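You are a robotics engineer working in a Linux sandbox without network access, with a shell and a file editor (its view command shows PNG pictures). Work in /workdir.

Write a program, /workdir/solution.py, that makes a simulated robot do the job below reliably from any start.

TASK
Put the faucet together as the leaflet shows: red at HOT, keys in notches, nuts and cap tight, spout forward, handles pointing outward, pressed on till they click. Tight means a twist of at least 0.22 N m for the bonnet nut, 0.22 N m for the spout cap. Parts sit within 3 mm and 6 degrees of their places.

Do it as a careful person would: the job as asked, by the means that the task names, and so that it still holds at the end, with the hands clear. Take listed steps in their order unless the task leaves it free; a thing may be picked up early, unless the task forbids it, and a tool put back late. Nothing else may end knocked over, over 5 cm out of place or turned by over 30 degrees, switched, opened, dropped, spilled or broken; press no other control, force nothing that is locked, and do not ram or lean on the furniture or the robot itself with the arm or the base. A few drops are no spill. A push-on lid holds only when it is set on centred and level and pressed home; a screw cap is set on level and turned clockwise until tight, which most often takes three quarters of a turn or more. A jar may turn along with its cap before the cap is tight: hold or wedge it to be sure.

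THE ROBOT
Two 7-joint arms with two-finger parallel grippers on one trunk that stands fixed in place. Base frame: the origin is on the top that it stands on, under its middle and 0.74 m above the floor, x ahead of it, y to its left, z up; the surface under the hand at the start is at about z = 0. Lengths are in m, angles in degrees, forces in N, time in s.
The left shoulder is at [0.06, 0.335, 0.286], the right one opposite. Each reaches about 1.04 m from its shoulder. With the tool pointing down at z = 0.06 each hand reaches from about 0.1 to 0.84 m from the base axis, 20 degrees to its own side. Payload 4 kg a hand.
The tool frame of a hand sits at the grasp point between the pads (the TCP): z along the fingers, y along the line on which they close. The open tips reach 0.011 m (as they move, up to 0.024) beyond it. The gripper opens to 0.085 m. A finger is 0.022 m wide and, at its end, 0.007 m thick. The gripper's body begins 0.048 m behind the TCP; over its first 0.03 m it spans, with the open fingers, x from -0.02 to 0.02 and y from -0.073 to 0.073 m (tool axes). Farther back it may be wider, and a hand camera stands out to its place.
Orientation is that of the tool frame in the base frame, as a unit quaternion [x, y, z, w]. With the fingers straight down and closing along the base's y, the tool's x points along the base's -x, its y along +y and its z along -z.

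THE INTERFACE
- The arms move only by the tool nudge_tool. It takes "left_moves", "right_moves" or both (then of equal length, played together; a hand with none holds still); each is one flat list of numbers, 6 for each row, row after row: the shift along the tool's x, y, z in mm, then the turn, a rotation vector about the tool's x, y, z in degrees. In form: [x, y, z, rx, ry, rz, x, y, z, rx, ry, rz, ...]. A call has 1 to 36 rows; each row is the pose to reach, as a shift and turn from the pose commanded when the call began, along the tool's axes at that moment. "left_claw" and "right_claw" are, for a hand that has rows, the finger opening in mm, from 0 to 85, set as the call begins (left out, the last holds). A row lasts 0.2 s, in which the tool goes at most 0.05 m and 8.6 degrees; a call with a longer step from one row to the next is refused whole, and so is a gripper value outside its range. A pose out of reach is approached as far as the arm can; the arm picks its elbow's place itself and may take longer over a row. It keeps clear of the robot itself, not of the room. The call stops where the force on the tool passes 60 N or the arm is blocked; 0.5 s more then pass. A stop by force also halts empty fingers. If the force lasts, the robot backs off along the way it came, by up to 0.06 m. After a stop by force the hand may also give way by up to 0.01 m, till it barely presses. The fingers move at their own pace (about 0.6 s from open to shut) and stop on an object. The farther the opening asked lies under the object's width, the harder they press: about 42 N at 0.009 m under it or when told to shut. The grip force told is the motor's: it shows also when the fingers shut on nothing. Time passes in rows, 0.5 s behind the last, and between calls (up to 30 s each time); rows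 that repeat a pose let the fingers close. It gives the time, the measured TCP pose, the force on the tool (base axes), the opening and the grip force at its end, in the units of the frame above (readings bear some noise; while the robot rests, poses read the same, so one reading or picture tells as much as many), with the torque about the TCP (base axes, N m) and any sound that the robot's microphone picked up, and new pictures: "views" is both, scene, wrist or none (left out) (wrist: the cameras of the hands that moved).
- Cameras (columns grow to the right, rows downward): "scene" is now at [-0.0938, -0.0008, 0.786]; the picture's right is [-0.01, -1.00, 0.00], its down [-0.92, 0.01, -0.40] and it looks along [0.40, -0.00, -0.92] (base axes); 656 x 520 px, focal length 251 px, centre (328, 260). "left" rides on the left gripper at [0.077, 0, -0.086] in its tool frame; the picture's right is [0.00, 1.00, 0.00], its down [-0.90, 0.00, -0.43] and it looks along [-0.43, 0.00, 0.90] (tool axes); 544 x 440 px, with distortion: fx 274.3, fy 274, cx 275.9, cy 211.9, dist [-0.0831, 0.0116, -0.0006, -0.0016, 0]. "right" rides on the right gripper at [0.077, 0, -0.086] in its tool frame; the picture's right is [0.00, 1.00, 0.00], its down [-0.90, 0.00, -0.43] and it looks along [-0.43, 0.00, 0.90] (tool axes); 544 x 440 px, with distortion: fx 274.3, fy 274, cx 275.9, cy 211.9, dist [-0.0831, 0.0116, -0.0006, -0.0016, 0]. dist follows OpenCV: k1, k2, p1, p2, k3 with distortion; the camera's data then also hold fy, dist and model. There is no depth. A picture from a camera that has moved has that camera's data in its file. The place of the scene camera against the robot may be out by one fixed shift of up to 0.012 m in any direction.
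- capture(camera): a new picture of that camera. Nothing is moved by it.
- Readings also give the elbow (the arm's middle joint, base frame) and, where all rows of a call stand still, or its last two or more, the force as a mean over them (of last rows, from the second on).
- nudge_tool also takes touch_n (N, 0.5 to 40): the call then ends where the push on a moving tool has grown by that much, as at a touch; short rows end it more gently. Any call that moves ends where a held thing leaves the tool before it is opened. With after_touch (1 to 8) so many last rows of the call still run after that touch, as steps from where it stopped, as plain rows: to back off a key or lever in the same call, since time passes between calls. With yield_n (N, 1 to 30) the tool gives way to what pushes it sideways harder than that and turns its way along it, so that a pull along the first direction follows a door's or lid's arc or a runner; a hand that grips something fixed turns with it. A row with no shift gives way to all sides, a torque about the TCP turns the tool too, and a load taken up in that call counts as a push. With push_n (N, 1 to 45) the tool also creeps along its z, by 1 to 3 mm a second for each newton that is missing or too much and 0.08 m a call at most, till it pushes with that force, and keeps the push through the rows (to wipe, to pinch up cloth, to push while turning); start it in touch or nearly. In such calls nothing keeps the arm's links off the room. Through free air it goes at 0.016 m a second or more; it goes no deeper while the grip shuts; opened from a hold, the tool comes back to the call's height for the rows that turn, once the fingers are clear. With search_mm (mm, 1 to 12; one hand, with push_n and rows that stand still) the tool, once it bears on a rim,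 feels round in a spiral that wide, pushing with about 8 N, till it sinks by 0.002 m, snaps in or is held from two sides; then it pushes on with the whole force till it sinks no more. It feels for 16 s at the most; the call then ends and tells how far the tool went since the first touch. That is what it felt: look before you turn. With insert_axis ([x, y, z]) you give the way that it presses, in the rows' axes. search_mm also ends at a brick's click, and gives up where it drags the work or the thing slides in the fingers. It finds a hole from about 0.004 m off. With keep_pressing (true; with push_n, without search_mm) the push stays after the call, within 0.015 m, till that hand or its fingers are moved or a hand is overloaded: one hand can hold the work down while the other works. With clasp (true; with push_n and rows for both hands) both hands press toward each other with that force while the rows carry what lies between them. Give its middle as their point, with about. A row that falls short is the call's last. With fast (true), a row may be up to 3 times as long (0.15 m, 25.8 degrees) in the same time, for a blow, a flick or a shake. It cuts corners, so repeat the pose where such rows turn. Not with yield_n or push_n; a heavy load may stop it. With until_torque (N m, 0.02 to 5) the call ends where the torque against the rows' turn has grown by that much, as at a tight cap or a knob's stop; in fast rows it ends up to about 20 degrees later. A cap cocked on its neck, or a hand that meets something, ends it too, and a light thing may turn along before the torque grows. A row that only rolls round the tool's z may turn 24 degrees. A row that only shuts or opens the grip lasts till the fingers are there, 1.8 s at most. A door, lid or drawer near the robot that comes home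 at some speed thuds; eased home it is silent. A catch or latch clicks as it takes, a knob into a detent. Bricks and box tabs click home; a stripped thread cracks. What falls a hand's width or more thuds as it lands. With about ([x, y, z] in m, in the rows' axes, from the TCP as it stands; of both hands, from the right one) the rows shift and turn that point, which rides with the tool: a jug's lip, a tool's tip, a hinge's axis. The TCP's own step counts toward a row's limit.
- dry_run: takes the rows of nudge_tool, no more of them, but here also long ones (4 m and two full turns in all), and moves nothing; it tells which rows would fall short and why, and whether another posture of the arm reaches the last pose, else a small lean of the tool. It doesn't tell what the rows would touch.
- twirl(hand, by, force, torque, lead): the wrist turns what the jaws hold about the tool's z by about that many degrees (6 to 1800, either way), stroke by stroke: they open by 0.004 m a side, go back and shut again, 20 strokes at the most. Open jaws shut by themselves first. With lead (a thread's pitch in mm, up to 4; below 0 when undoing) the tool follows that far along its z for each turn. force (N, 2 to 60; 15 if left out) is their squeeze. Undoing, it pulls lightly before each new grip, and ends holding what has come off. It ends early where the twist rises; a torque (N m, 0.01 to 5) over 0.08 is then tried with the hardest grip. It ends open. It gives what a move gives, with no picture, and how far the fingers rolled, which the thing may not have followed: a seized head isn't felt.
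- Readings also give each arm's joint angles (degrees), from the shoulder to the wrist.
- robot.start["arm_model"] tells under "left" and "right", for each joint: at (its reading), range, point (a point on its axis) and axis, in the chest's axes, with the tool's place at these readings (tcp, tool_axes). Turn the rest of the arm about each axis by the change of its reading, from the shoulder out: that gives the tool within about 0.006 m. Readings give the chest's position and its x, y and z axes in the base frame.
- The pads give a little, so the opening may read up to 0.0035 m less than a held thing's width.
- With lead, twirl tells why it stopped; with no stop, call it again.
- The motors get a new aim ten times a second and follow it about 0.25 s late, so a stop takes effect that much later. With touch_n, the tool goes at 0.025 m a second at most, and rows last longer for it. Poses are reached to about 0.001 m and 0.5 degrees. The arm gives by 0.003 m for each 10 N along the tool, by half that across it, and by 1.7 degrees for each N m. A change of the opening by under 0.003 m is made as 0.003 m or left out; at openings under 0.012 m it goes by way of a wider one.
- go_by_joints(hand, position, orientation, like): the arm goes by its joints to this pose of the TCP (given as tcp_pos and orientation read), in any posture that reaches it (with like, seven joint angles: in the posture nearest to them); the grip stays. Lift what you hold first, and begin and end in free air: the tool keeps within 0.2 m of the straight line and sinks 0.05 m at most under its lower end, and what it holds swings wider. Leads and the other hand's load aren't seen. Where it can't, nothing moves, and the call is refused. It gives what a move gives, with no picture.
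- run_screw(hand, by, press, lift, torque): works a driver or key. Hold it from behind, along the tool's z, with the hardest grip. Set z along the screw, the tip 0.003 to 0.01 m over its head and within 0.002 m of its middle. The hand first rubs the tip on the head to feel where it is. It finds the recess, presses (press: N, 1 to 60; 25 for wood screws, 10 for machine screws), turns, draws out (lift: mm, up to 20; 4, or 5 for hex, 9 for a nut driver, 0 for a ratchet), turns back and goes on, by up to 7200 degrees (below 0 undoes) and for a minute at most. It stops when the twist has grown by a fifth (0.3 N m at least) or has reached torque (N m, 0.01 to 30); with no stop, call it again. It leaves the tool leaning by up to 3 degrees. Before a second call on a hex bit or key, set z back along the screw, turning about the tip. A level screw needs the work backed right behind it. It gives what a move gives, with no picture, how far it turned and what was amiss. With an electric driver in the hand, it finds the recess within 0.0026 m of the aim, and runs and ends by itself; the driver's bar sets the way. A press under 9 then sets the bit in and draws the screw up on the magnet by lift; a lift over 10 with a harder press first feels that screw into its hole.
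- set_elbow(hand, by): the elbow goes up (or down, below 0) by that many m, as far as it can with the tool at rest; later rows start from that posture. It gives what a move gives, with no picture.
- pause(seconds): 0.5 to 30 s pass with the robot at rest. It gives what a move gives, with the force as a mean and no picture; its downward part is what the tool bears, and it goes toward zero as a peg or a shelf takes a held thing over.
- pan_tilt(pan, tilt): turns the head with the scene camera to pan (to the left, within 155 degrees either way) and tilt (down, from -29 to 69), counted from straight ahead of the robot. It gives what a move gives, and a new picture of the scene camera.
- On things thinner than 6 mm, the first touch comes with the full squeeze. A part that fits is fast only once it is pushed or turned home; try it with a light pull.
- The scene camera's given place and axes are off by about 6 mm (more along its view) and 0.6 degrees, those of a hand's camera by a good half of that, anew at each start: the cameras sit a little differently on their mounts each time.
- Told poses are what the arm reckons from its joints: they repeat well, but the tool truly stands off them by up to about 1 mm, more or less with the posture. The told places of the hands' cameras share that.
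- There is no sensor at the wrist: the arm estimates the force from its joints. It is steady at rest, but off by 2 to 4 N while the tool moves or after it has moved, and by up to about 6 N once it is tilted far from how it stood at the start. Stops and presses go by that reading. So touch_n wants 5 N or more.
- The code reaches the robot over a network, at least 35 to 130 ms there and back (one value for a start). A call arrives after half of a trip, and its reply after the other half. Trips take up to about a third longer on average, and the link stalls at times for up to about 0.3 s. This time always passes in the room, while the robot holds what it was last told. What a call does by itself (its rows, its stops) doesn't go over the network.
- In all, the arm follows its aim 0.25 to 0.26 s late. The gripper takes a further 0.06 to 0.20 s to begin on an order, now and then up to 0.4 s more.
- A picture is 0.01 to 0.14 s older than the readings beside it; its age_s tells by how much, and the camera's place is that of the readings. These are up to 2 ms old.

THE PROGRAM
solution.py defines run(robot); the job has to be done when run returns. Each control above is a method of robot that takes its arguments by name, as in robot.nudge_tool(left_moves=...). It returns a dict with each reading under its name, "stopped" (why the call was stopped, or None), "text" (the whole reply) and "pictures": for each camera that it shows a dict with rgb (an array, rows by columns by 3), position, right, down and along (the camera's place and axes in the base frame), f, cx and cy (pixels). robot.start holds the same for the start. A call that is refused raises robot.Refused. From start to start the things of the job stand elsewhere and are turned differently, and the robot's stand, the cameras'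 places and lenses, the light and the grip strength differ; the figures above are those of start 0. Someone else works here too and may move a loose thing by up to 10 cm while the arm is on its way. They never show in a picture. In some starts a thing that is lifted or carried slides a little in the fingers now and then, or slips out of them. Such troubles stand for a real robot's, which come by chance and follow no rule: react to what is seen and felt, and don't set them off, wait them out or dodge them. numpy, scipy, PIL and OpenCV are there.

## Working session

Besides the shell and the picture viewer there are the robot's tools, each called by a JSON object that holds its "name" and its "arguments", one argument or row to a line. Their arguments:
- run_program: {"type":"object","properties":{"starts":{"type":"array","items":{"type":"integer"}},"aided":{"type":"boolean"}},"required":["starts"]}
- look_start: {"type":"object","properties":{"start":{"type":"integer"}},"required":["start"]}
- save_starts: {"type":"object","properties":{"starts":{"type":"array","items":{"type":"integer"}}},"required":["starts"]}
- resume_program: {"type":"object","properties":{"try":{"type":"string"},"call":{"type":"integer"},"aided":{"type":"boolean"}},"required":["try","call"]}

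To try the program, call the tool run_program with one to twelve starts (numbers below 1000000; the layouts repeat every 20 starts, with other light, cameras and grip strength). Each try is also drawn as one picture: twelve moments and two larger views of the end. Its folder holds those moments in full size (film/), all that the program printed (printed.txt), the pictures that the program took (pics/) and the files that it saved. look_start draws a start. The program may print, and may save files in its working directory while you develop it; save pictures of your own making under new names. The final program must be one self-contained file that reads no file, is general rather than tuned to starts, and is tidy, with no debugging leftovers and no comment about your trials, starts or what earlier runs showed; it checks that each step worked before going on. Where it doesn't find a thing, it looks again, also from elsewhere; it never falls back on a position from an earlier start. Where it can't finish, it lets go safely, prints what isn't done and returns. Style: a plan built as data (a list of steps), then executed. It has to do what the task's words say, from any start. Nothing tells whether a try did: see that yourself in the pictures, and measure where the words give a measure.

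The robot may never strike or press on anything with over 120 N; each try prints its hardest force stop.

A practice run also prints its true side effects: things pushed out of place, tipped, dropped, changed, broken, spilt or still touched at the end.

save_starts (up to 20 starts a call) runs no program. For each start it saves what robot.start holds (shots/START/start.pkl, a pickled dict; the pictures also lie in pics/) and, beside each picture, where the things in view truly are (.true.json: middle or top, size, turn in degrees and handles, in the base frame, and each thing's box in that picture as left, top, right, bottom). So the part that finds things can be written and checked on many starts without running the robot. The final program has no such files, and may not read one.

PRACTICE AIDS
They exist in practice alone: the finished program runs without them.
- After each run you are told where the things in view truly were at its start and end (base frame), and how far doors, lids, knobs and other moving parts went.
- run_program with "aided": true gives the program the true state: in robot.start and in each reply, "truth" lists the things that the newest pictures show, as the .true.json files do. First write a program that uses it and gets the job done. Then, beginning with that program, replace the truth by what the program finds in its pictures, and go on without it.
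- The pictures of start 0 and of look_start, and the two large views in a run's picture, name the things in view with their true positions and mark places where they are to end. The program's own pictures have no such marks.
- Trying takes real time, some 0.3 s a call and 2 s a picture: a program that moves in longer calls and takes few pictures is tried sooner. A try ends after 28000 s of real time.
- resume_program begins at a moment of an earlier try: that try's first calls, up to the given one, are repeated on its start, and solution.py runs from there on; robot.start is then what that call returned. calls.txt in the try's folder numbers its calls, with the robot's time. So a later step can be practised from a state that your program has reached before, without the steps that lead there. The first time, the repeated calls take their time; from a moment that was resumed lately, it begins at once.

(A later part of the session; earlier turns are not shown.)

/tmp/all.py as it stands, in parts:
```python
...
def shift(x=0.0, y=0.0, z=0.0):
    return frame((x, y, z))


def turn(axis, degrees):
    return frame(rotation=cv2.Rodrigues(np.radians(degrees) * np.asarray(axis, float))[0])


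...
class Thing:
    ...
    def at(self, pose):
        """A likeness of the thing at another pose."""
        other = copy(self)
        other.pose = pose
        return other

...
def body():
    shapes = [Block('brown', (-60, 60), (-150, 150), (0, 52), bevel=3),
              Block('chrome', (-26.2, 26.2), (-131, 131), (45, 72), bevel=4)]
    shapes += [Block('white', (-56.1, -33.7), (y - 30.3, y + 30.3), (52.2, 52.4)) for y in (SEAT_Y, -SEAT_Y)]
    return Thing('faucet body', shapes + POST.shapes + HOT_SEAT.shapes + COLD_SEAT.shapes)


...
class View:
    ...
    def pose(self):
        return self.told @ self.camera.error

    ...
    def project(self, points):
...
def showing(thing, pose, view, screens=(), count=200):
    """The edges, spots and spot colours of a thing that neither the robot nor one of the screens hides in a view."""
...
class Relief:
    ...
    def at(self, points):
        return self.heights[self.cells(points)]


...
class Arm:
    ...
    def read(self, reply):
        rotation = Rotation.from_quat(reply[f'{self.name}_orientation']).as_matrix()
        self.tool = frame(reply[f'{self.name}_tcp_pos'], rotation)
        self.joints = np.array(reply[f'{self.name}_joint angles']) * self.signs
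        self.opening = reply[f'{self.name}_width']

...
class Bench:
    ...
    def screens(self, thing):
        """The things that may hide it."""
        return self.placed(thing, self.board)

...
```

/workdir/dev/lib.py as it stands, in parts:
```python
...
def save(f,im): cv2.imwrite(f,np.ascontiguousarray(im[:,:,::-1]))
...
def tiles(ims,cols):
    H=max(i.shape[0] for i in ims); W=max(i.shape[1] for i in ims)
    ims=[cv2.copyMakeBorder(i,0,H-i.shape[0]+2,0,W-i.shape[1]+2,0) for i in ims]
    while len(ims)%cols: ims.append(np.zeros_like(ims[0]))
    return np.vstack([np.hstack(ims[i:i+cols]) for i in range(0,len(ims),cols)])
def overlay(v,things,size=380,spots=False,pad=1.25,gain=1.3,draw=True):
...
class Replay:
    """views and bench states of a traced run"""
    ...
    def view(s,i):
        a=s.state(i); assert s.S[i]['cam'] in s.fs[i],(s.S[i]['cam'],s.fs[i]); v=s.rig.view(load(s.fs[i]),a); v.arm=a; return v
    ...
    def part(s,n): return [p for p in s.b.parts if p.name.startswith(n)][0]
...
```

View /workdir/runs/024_start501/film.png

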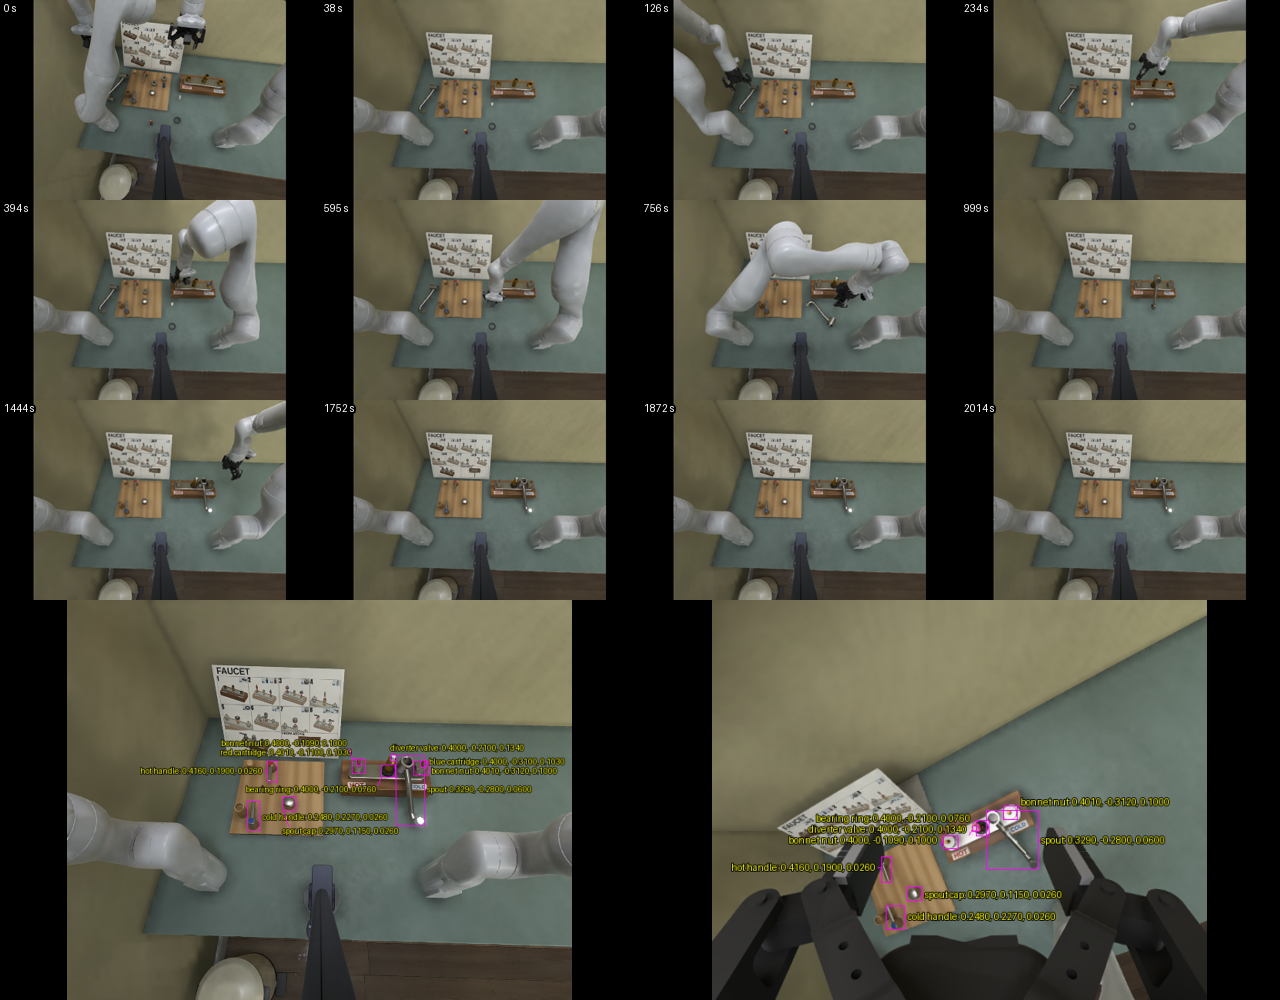

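```bash
cd /workdir; sed -n 136,230p runs/024_start501/trace.txt | cut -c1-190
```

```text
 906.4 #315   grip v89 0.28 z 162.1 moved [ -7.4   1.  -28.6  -0.2 -20.7  -0.2] 
 906.4 #315   lowered 82.2
 908.1 #317   grip v90 0.35 z 175.3 moved [-3.8 -0.2  0.8 -0.  -2.3  0.3] 
 908.1 #317   socket [ 0.2 -0.2 -0. ] 0.63 
 913.2 #319     nudge_tool stopped in row 10 (left hand): touchc   [-1.0, 0.1, 0.4]
 913.2 #320   grip v91 0.11 z 115.7 moved [ 9.8 -0.6 26.8  0.2 22.4 -0.1] 
 916.9 #322   grip v92 0.11 z 107.3 moved [ 0.6 -0.   0.5  0.   0.4  0.1] 
 920.0 #324   grip v93 0.10 z 79.2 moved [ 0.3 -0.1  0.3  0.   0.2  0.1] 
 920.0 #324   lowered -0.7
 937.3 #335 SETBACK the spout is not where it was
 963.6 #346     rummage spout v102 v101 v99 [ 315.9 -235.5   15. ] 0.27 
1005.4 #352     rummage spout v103 v104 v101 [ 492.6 -276.8   15. ] 0.33 
1042.9 #356     rummage spout v104 v101 v102 [ 391.5 -228.4  150. ] 0.21 
1080.7 #361     rummage spout v107 v108 [370.4 310.7  15. ] 0.26 
1080.7 #361     rummage spout v101 v102 v104 [ 344.5 -320.    67. ] 0.26 
1080.7 #361     rummage spout v104 v103 v101 [ 456.5 -222.    67. ] 0.33 
1080.7 #361     rummage spout v104 v101 v102 [ 400.6 -209.3  109.9] 0.22 
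1117.7 #365     rummage spout v107 v110 [264.  271.5  24. ] 0.18 
1117.7 #365     rummage spout v103 v104 v101 [ 400.7 -310.9  109.9] 0.33 
1117.7 #365     rummage spout v102 v99 v105 [ 400.5 -107.7  109.9] 0.39 
1151.1 #368     rummage spout v102 v101 v111 [ 323.5 -215.    15. ] 0.27 
1151.1 #368     rummage spout v103 v104 v105 [ 586. -439.   15.] -0.74 
1151.1 #368     rummage spout v103 v104 v102 [ 390.  -561.5   15. ] 0.20 
1184.0 #370     rummage spout v107 v108 v110 [568.5 394.   15. ] 0.28 
1184.0 #370     rummage spout v107 v108 v110 [481. 415.  15.] 0.18 
1219.7 #374     rummage spout v99 v114 [78.5 -5.  15. ] 0.19 
1219.7 #374     rummage spout v113 v102 v99 [ 400.5 -107.7  109.9] 0.32 
1258.2 #377     rummage spout v101 v104 v102 [ 344.5 -288.5   67. ] 0.23 
1370.4 #394     rummage spout v119 v99 v114 [75.   5.5 15. ] 0.30 
1470.0 #405     rummage spout v103 v104 v123 [ 624.5 -407.5   15. ] 0.20 
1505.8 #407   found; missing ['spout'] v124 cpu 901
1505.8 #407 SETBACK the spout is not in sight
1534.1 #418     rummage spout v129 v128 [ 348.3 -260.    55. ] 0.42 
1574.9 #424     rummage spout v130 v131 v126 [370.3 310.9  15. ] 0.23 
1574.9 #424     rummage spout v129 v128 [ 260.5 -295.5   15. ] 0.28 
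1574.9 #424     rummage spout v129 v128 [ 320.  -281.5   15. ] 0.46 
1574.9 #424     rummage spout v128 v129 [ 449.5 -246.5   67. ] 0.49 
1574.9 #424   found; missing [] v131 cpu 1069
1618.7 #430     rummage spout v133 v132 [ 493.3 -275.3  134.3] 0.36 
1654.3 #434     rummage spout v135 v134 v133 v132 [ 493.3 -275.3  134.3] 0.37 
1654.3 #434 SETBACK the spout is not where it was
1708.0 #444     rummage spout v139 v140 v137 [ 348.5 -260.    55. ] 0.52 
1708.0 #444   found; missing [] v140 cpu 1179
1743.6 #448   inspect spout v141 v142 0.58 at [ 405.2 -262.2  122.7] tilt 170  
1743.6 #448   move NONE
1743.6 #448 SETBACK no hand can get at the spout
1767.1 #454   found; missing [] v145 cpu 1188
1773.8 #458   inspect spout v146 v147 0.60 at [ 405.5 -262.6  122.9] tilt 170  
1773.8 #458   move NONE
1773.8 #458 SETBACK no hand can get at the spout
1795.5 #464   found; missing [] v150 cpu 1197
1805.9 #468     rummage spout v152 v151 [ 328.6 -280.    59.7] 0.48 
1805.9 #468   inspect spout v152 v151 0.48 at [ 405.4 -262.2  122.7] tilt 170  
1805.9 #468   move NONE
1805.9 #468 SETBACK no hand can get at the spout
1853.8 #474   found; missing [] v155 cpu 1233
1865.8 #478   inspect spout v156 v157 0.59 at [ 405.3 -262.5  123.1] tilt 170  
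1865.8 #478   move NONE
1865.8 #478 SETBACK no hand can get at the spout
1884.0 #484   found; missing [] v160 cpu 1239
1894.7 #488     rummage spout v162 v161 [ 328.6 -280.    59.8] 0.46 
1894.7 #488   inspect spout v162 v161 0.46 at [ 405.3 -262.5  122.9] tilt 170  
1894.7 #488   move NONE
1894.7 #488 SETBACK no hand can get at the spout
1943.0 #494   found; missing [] v165 cpu 1273
1950.5 #498   inspect spout v166 v167 0.60 at [ 405.4 -262.5  123.3] tilt 170  
1950.5 #498   move NONE
1950.5 #498 SETBACK no hand can get at the spout
1970.4 #504   found; missing [] v170 cpu 1281
1981.0 #508     rummage spout v172 v171 [ 328.7 -280.    59.9] 0.43 
1981.0 #508   inspect spout v172 v171 0.38 at [ 405.3 -262.4  122.9] tilt 170  
1981.0 #508   move NONE
1981.0 #508 SETBACK no hand can get at the spout
1981.0 #508 HANDS CLEAR [wall 4110 cpu 1314 rss 411]
2014.5 #509 END wall 4144 cpu 1314 {'go_by_joints': [197.0, 1628.0, 1512.0], 'pan_tilt': [10.0, 23.0, 11.0], 'capture': [163.0, 211.0, 0.0], 'nudge_tool': [135.0, 460.0, 309.0], 'twirl': [4.
```

```bash
cd /workdir; cat > /tmp/t96.py <<'E'
exec(open('/workdir/dev/lib.py').read())
R=Replay('024_start501')
ims=[]
for i in (64,65,66,67,70,71,74,75,78,79,82,87):
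    v=R.view(i); a=v.arm; t=a.load; t.pose=a.tool@R.S[i+1]['arms'][a.name=='right'][4]
    im=np.clip(v.rgb*1.3,0,255).astype(np.uint8).copy()
    for p in v.project(showing(t,t.pose,v,R.b.screens(t),400)[0][:,:3]): cv2.circle(im,tuple(np.round(p*16).astype(int)),9,(0,255,0),-1,cv2.LINE_AA,4)
    t.pose=None; im=im[:, 120:430].copy(); cv2.putText(im,str(i),(3,14),0,.5,(255,255,0)); ims.append(im)
save('/tmp/o.png',tiles(ims,6))
E
python3 /tmp/t96.py
```

```text
(no output)
```

View /tmp/o.png

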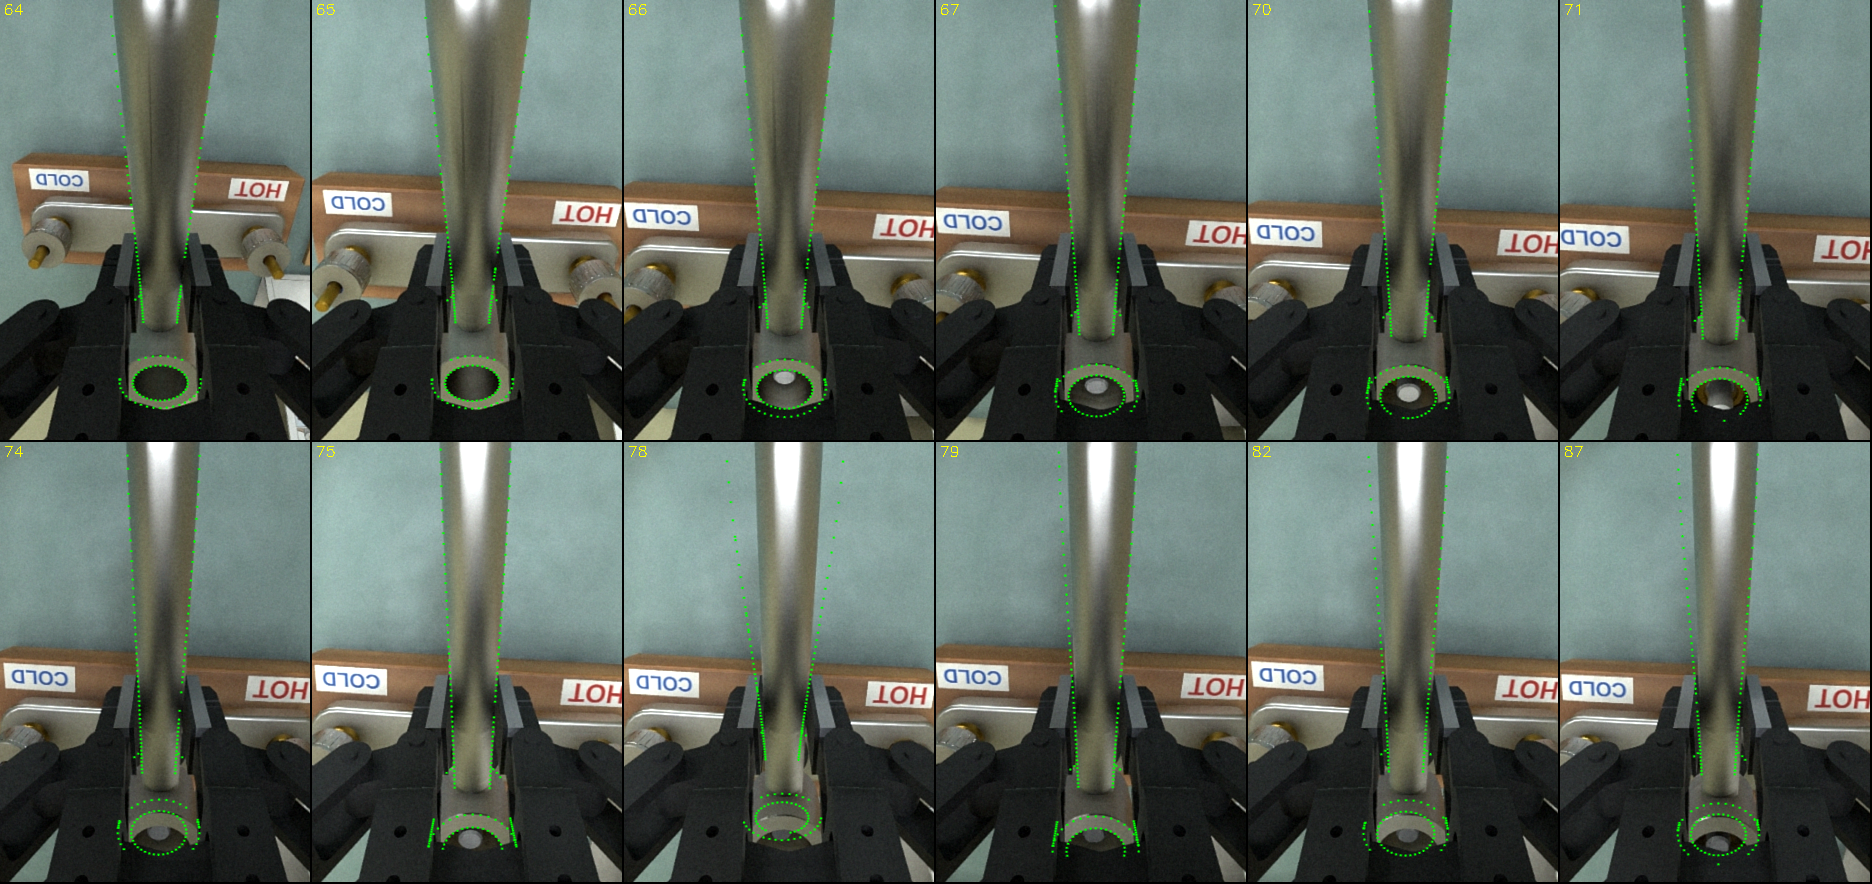

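```bash
cd /workdir; cat > /tmp/t97.py <<'E'
exec(open('/workdir/dev/lib.py').read())
R=Replay('024_start501')
ims=[]
for i in (93,94,95,96,97,99,101,102,104,113,119,123,128,129,141,142):
    v=R.view(i); b=R.b; t=R.part('spout').at(b.body.pose@shift(0,0,.08)@turn(Z,180))
    im=overlay(v,[t],380,pad=1.5,draw=False); cv2.putText(im,f"{i} #{R.S[i]['n']}",(3,14),0,.5,(255,255,0)); ims.append(im)
save('/tmp/o.png',tiles(ims,4))
E
python3 /tmp/t97.py; grep -c . runs/024_start501/calls.txt; grep -n -i "thud\|heard" runs/024_start501/trace.txt | head; for f in runs/0{18,20,21,22,24}_*/trace.txt; do awk -v f=$(basename $(dirname $f)) '/SPOUT OVER/{on=1} /SPOUT CAP/{on=0} on&&/move .* final/{s=s" |"$4" "$9} on&&/lowered/{s=s" "$NF} END{print f, s}' $f; done
```

```text
509
018_start101  |left 14>0 0.8
018_start105  |right 0>0 1.2
018_start107  |left 17>0 1.6
018_start108  |left 0>0 0.3
018_start110  |right 0>0 1.7
018_start113  |left 0>0 35.1 1.4
018_start115 
018_start117  |left 0>0 0.3
018_start118  |left 14>0 -1.1
020_start200  |left 14>0 1.1
020_start202  |left 0>0 1.0
020_start203  |left 14>0 10.3 25.2 25.4 25.2 27.9 21.0 -0.9
020_start204  |right 0>0 1.2
020_start206  |right 0>0 36.8 61.7 2.8
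020_start209  |right 0>0 0.8
020_start212  |right 0>0 0.4
020_start215  |left 0>0 0.4
020_start216  |left 0>0 -0.5
021_start301  |left 14>0 2.3
021_start305  |right 0>0 0.8
021_start307  |left 17>0 1.1
021_start311  |left 0>0 1.4
021_start313  |left 0>0 0.6
021_start314  |right 0>0 0.2
021_start317  |left 0>0 1.0
021_start318  |left 14>0 0.7
021_start319  |left 0>0 1.0
022_start400  |left 14>0 0.3
022_start402  |left 0>0 0.6
022_start403  |left 14>0 -0.4
022_start404 
022_start406  |right 0>0 1.0
022_start408  |left 0>0 0.4
022_start409  |right 0>0 1.0
022_start410  |right 0>0 0.2
022_start412  |right 0>0 0.4
024_start400  |left 14>0 0.9
024_start404  |right 0>0 -0.3
024_start501  |left 14>0 31.4 13.8 34.8 36.6 28.3 18.4 82.2 -0.7
024_start505  |right 0>0 0.7
024_start507  |left 17>0 0.5
024_start511  |left 0>0 36.3 36.1 1.9
024_start513  |left 0>0 -0.2
024_start514  |right 0>0 0.8
024_start519  |left 0>0 |left 0>0 |left 20>20 2.0
```

View /tmp/o.png

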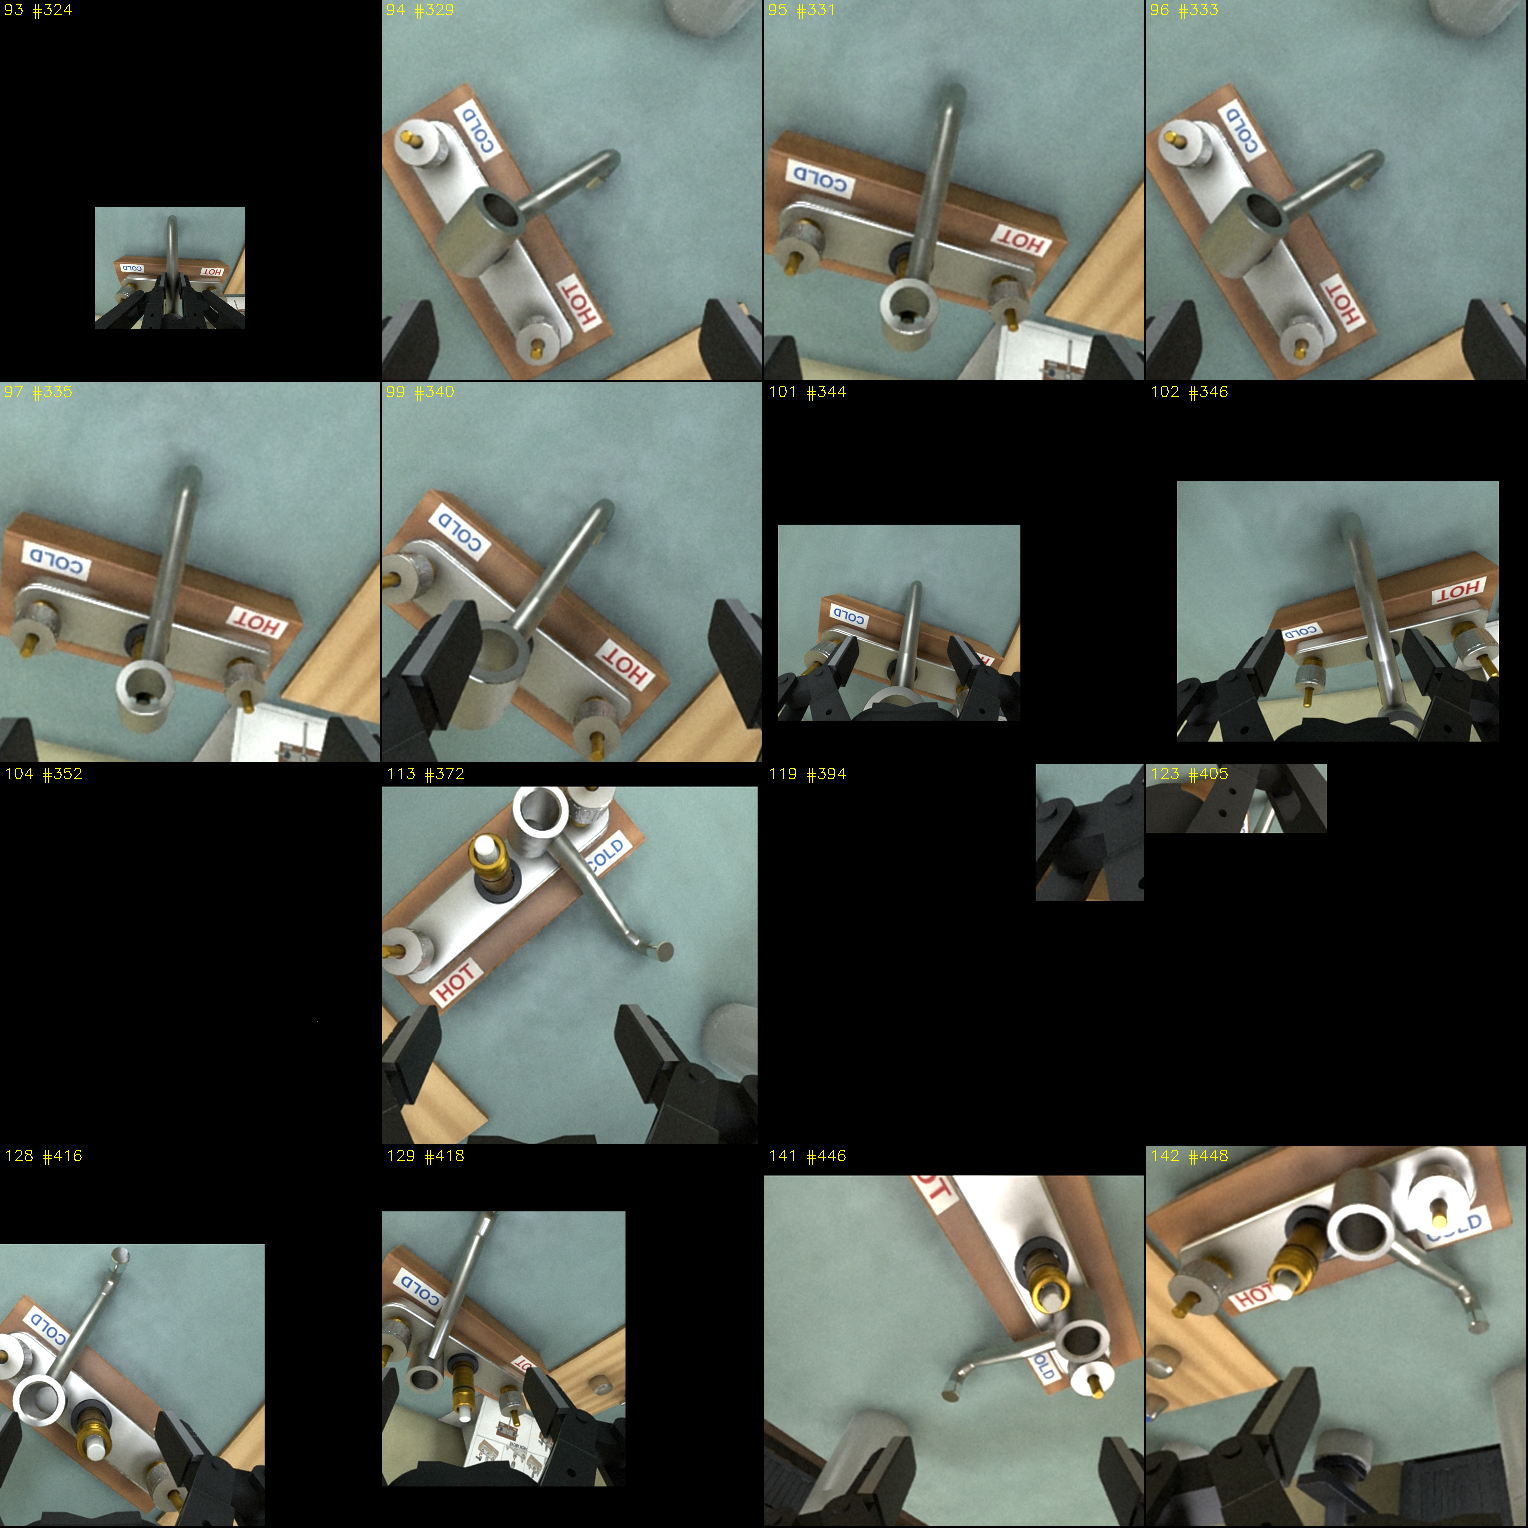

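```bash
cd /workdir; for r in 018_start113 020_start203 020_start206 024_start511 024_start519; do echo == $r; awk '/SPOUT OVER/{on=1} /SPOUT CAP/{on=0} on' runs/$r/trace.txt | awk '/move .* final/{p=1} p' | grep -v socket | cut -c1-130 | head -36; done
```

```text
== 018_start113
 639.1 #195   move left final cost 4.0 lean 0>0 open 43
 650.3 #198   confirm v51 0.77 
 655.8 #201   closed 18.8/19.0
 662.2 #204   grip v52 0.51 z 176.5 moved [ 0.6 -0.3 -1.2  0.1  1.3  0. ] 
 667.3 #207   grip v53 0.52 z 133.8 moved [-0.8  0.4  0.2  0.1 -0.4 -0. ] 
 671.0 #209   grip v54 0.47 z 115.6 moved [ 5.5 -0.2 -6.4 -0.1  7.7  0.1] 
 673.5 #210     nudge_tool stopped in row 3 (left hand): touchch   [-1.1, 1.2, -1.8]
 673.5 #211   grip v55 0.47 z 114.9 moved [-0.3  0.2 -1.8  0.1  0.2 -0. ] 
 673.5 #211   lowered 35.1
 677.3 #213   grip v56 0.50 z 175.0 moved [-0.6  0.  -0.1 -0.  -0.5  0. ] 
 682.3 #216   grip v57 0.49 z 134.3 moved [ 1.4  0.2 -1.   0.   1.1  0. ] 
 685.9 #218   grip v58 0.51 z 107.2 moved [ 0.5  0.2 -0.6 -0.3  1.2  0.2] 
 689.5 #220   grip v59 0.46 z 81.2 moved [ 1.3  0.6 -1.7 -0.4  1.8  0.3] 
 689.5 #220   lowered 1.4
 703.6 #227   inspect spout v60 v61 0.59 at [347.4 133.8  80.1] tilt 0  
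== 020_start203
 895.6 #269   move left final cost 3.3 lean 14>0 open 43
 903.4 #272   confirm v67 0.60 
 908.6 #275   closed 18.9/19.0
 915.9 #279   grip v68 0.32 z 173.1 moved [ 0.1  0.4  0.6 -0.1  0.6 -0.3] 
 920.8 #282   grip v69 0.31 z 134.8 moved [-0.5  0.3 -0.8 -0.  -0.7 -0. ] 
 923.6 #284   grip v70 0.36 z 106.5 moved [-1.6 -0.6 -0.2  0.3  0.2  0.5] 
 926.9 #285     nudge_tool stopped in row 9 (left hand): touchch   [1.2, 0.6, -1.6]
 926.9 #286   grip v71 0.28 z 89.9 moved [ 3.  -0.3  0.3  0.  -0.4  0.1] 
 926.9 #286   lowered 10.3
 930.8 #288   grip v72 0.30 z 174.7 moved [ 0.3 -0.1  0.2 -0.   0.  -0. ] 
 935.3 #291   grip v73 0.29 z 134.9 moved [-0.1  0.2 -0.   0.   0.   0. ] 
 938.5 #293   grip v74 0.30 z 107.6 moved [-0.4 -0.5 -0.4  0.  -0.3  0.1] 
 941.2 #294     nudge_tool stopped in row 5 (left hand): touchch   [-1.0, -0.7, -0.6]
 941.2 #295   grip v75 0.26 z 104.8 moved [-2.   1.9 -0.4 -0.3  0.1 -0.7] 
 941.2 #295   lowered 25.2
 944.5 #297   grip v76 0.26 z 174.9 moved [ 0.2 -0.3  0.  -0.  -0.  -0. ] 
 949.1 #300   grip v77 0.28 z 132.9 moved [-0.2  0.1  0.1  0.   0.1  0. ] 
 952.4 #302   grip v78 0.27 z 107.1 moved [ 0.1 -0.1 -0.1 -0.  -0.2 -0.1] 
 954.9 #303     nudge_tool stopped in row 4 (left hand): touchch   [-0.7, 0.6, -1.3]
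 954.9 #304   grip v79 0.26 z 105.0 moved [ 0.   0.1  0.2 -0.   0.2  0. ] 
 954.9 #304   lowered 25.4
 958.4 #306   grip v80 0.35 z 184.3 moved [-2.6 -0.6 -9.6 -0.  -6.2  0.5] 
 963.0 #309   grip v81 0.26 z 123.1 moved [ 2.8  0.5  9.8  0.   6.4 -0.5] 
 966.2 #311   grip v82 0.28 z 106.4 moved [-0.1 -0.1 -0.2  0.  -0.1  0.1] 
 968.6 #312     nudge_tool stopped in row 4 (left hand): touchch   [-3.6, 0.1, -0.4]
 968.6 #313   grip v83 0.32 z 104.9 moved [-2.6  0.  -0.6  0.1 -3.5  0.1] 
 968.6 #313   lowered 25.2
 972.1 #315   grip v84 0.26 z 174.8 moved [ 2.5  0.1  0.3 -0.1  3.2 -0.2] 
 976.7 #318   grip v85 0.28 z 132.5 moved [-0.1  0.1  0.2 -0.   0.2 -0. ] 
 980.0 #320   grip v86 0.27 z 105.7 moved [-0.2 -0.2 -0.1 -0.  -0.1 -0.1] 
 982.6 #321     nudge_tool stopped in row 4 (left hand): touchch   [-1.0, 0.8, -1.2]
 982.6 #322   grip v87 0.33 z 107.6 moved [-2.7  0.2 -2.3  0.  -3.9 -0. ] 
 982.6 #322   lowered 27.9
 986.0 #324   grip v88 0.34 z 182.1 moved [-0.9 -0.7 -6.9 -0.2 -2.7  0.4] 
 990.7 #327   grip v89 0.35 z 132.4 moved [-2.   0.1  1.2 -0.1  0.2  0. ] 
 993.9 #329   grip v90 0.35 z 109.0 moved [-1.1 -0.4 -2.6  0.3 -2.4  0.2] 
== 020_start206
 734.7 #219   move right final cost 3.3 lean 0>0 open 43
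 750.4 #225   confirm v59 0.81 
 755.5 #228   closed 18.7/19.0
 763.9 #232   grip v60 0.39 z 175.2 moved [-0.2  0.4 -0.2  0.1 -0.3 -0.1] 
 768.4 #235   grip v61 0.41 z 132.3 moved [ 0.5 -0.1  0.2  0.1  0.   0.1] 
 771.6 #236     nudge_tool stopped in row 8 (right hand): touchc   [-1.6, 4.8, -0.1]
 771.6 #237   grip v62 0.39 z 113.7 moved [-1.3 -0.1 -2.5 -0.1 -2.   0.1] 
 774.1 #238     nudge_tool stopped in row 3 (right hand): touchc   [-0.5, 2.9, -1.2]
 774.1 #239   grip v63 0.38 z 115.3 moved [-2.7 -0.4 -3.   0.2 -3.3  0.1] 
 774.1 #239   lowered 36.8
 777.2 #241   grip v64 0.38 z 172.6 moved [-0.2  0.3  0.8  0.1  0.4 -0.1] 
 781.9 #243     nudge_tool stopped in row 10 (right hand): touch   [0.8, 1.6, -1.7]
 781.9 #244   grip v65 0.38 z 140.2 moved [-0.1 -0.3 -1.   0.  -0.8 -0. ] 
 781.9 #244   lowered 61.7
 784.5 #246   grip v66 0.39 z 172.8 moved [-1.5  0.3  1.1  0.   0.1 -0. ] 
 788.9 #249   grip v67 0.39 z 133.9 moved [ 1.  -0.2 -0.7 -0.2  0.1  0. ] 
 791.8 #251   grip v68 0.42 z 106.3 moved [-0.2  0.  -0.1  0.1 -0.1  0. ] 
 795.1 #253   grip v69 0.40 z 81.3 moved [ 1.2 -0.1 -2.3 -0.  -0.9 -0. ] 
 795.1 #253   lowered 2.8
 813.7 #262   inspect spout v70 v71 0.57 at [ 203.5 -148.3   78.9] tilt 0  
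== 024_start511
 648.0 #198   move left final cost 4.0 lean 0>0 open 43
 662.2 #203   confirm v51 0.78 
 668.1 #206   closed 18.9/19.0
 676.4 #210   grip v52 0.53 z 176.4 moved [ 0.8  0.6 -2.3 -0.   1.7  0.2] 
 680.9 #213   grip v53 0.54 z 133.3 moved [ 0.2  0.  -0.2  0.   0.2 -0.1] 
 684.3 #215   grip v54 0.49 z 112.8 moved [ 0.4 -0.3 -1.3 -0.   0.8 -0.1] 
 686.9 #216     nudge_tool stopped in row 5 (left hand): touchch   [-2.5, 0.8, 0.2]
 686.9 #217   grip v55 0.49 z 116.0 moved [ 5.2 -0.3 -6.2  0.2  7.4 -0.1] 
 686.9 #217   lowered 36.3
 690.2 #219   grip v56 0.52 z 174.1 moved [-1.7  0.2  0.7  0.1 -1.9 -0. ] 
 694.8 #222   grip v57 0.54 z 131.9 moved [-2.  -0.3  1.5  0.1 -2.1 -0. ] 
 698.6 #223     nudge_tool stopped in row 9 (left hand): touchch   [-1.7, 0.4, -1.9]
 698.6 #224   grip v58 0.50 z 115.9 moved [ 4.   0.2 -4.5 -0.1  4.8  0.1] 
 701.3 #225     nudge_tool stopped in row 5 (left hand): touchch   [-2.7, 1.1, -0.6]
 701.3 #226   grip v59 0.53 z 115.7 moved [ 1.   0.2 -4.  -0.2  3.  -0.1] 
 701.3 #226   lowered 36.1
 704.6 #228   grip v60 0.55 z 174.7 moved [ 0.  -0.4  0.3  0.   0.   0.1] 
 709.3 #231   grip v61 0.53 z 133.6 moved [ 0.2  0.2 -0.6  0.   0.3 -0. ] 
 712.7 #233   grip v62 0.54 z 108.1 moved [ 1.1  0.4 -2.5 -0.1  2.2  0.1] 
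 716.3 #235   grip v63 0.51 z 81.6 moved [ 1.6  0.3 -2.2 -0.2  3.5  0.2] 
 716.3 #235   lowered 1.9
 727.3 #242   inspect spout v64 v65 0.64 at [ 400.3 -161.1   79.4] tilt 0  
== 024_start519
 622.1 #196   move left final cost 3.4 lean 0>0 open 43
 634.9 #199   confirm v51 0.72 
 640.0 #202   closed 18.9/19.0
 642.1 #203     nudge_tool stopped in row 9 (left hand): the held thing left the tool; the comman   [0.5, 0.1, -0.2]
 645.1 #205 SETBACK the spout did not come along
 706.6 #232   found; missing [] v62 cpu 109
 720.0 #236   inspect spout v63 v64 0.59 at [642.2 226.6   9.5] tilt 0  
 720.0 #236   move left final cost 6.4 lean 0>0 open 43
 734.7 #239   confirm v65 0.72 
 739.8 #242   closed 18.9/19.0
 741.5 #243     nudge_tool stopped in row 7 (left hand): the held thing left the tool; the comman   [-1.5, 0.2, 1.0]
 744.5 #245 SETBACK the spout did not come along
 801.9 #270   found; missing [] v76 cpu 124
 815.0 #274   inspect spout v77 v78 0.59 at [642.7 227.5   8.9] tilt 0  
 815.0 #274   move left final cost 8.5 lean 20>20 open 43
 828.3 #277   confirm v79 0.74 
 834.1 #280   closed 18.9/19.0
 853.2 #285   grip v80 0.35 z 185.0 moved [-8.6  0.5 -8.2 -0.1 -9.1 -0.1] 
 857.5 #288   grip v81 0.39 z 133.4 moved [ 0.4 -0.   0.4  0.1 -0.1  0. ] 
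 860.3 #290   grip v82 0.42 z 106.5 moved [-0.8 -0.1  0.4  0.  -0.  -0. ] 
 863.4 #292   grip v83 0.32 z 82.2 moved [ 2.1  0.2 -2.7 -0.  -0.5  0. ] 
 863.4 #292   lowered 2.0
 875.9 #299   inspect spout v84 v85 0.58 at [275.  -76.6  78.6] tilt 0  
```

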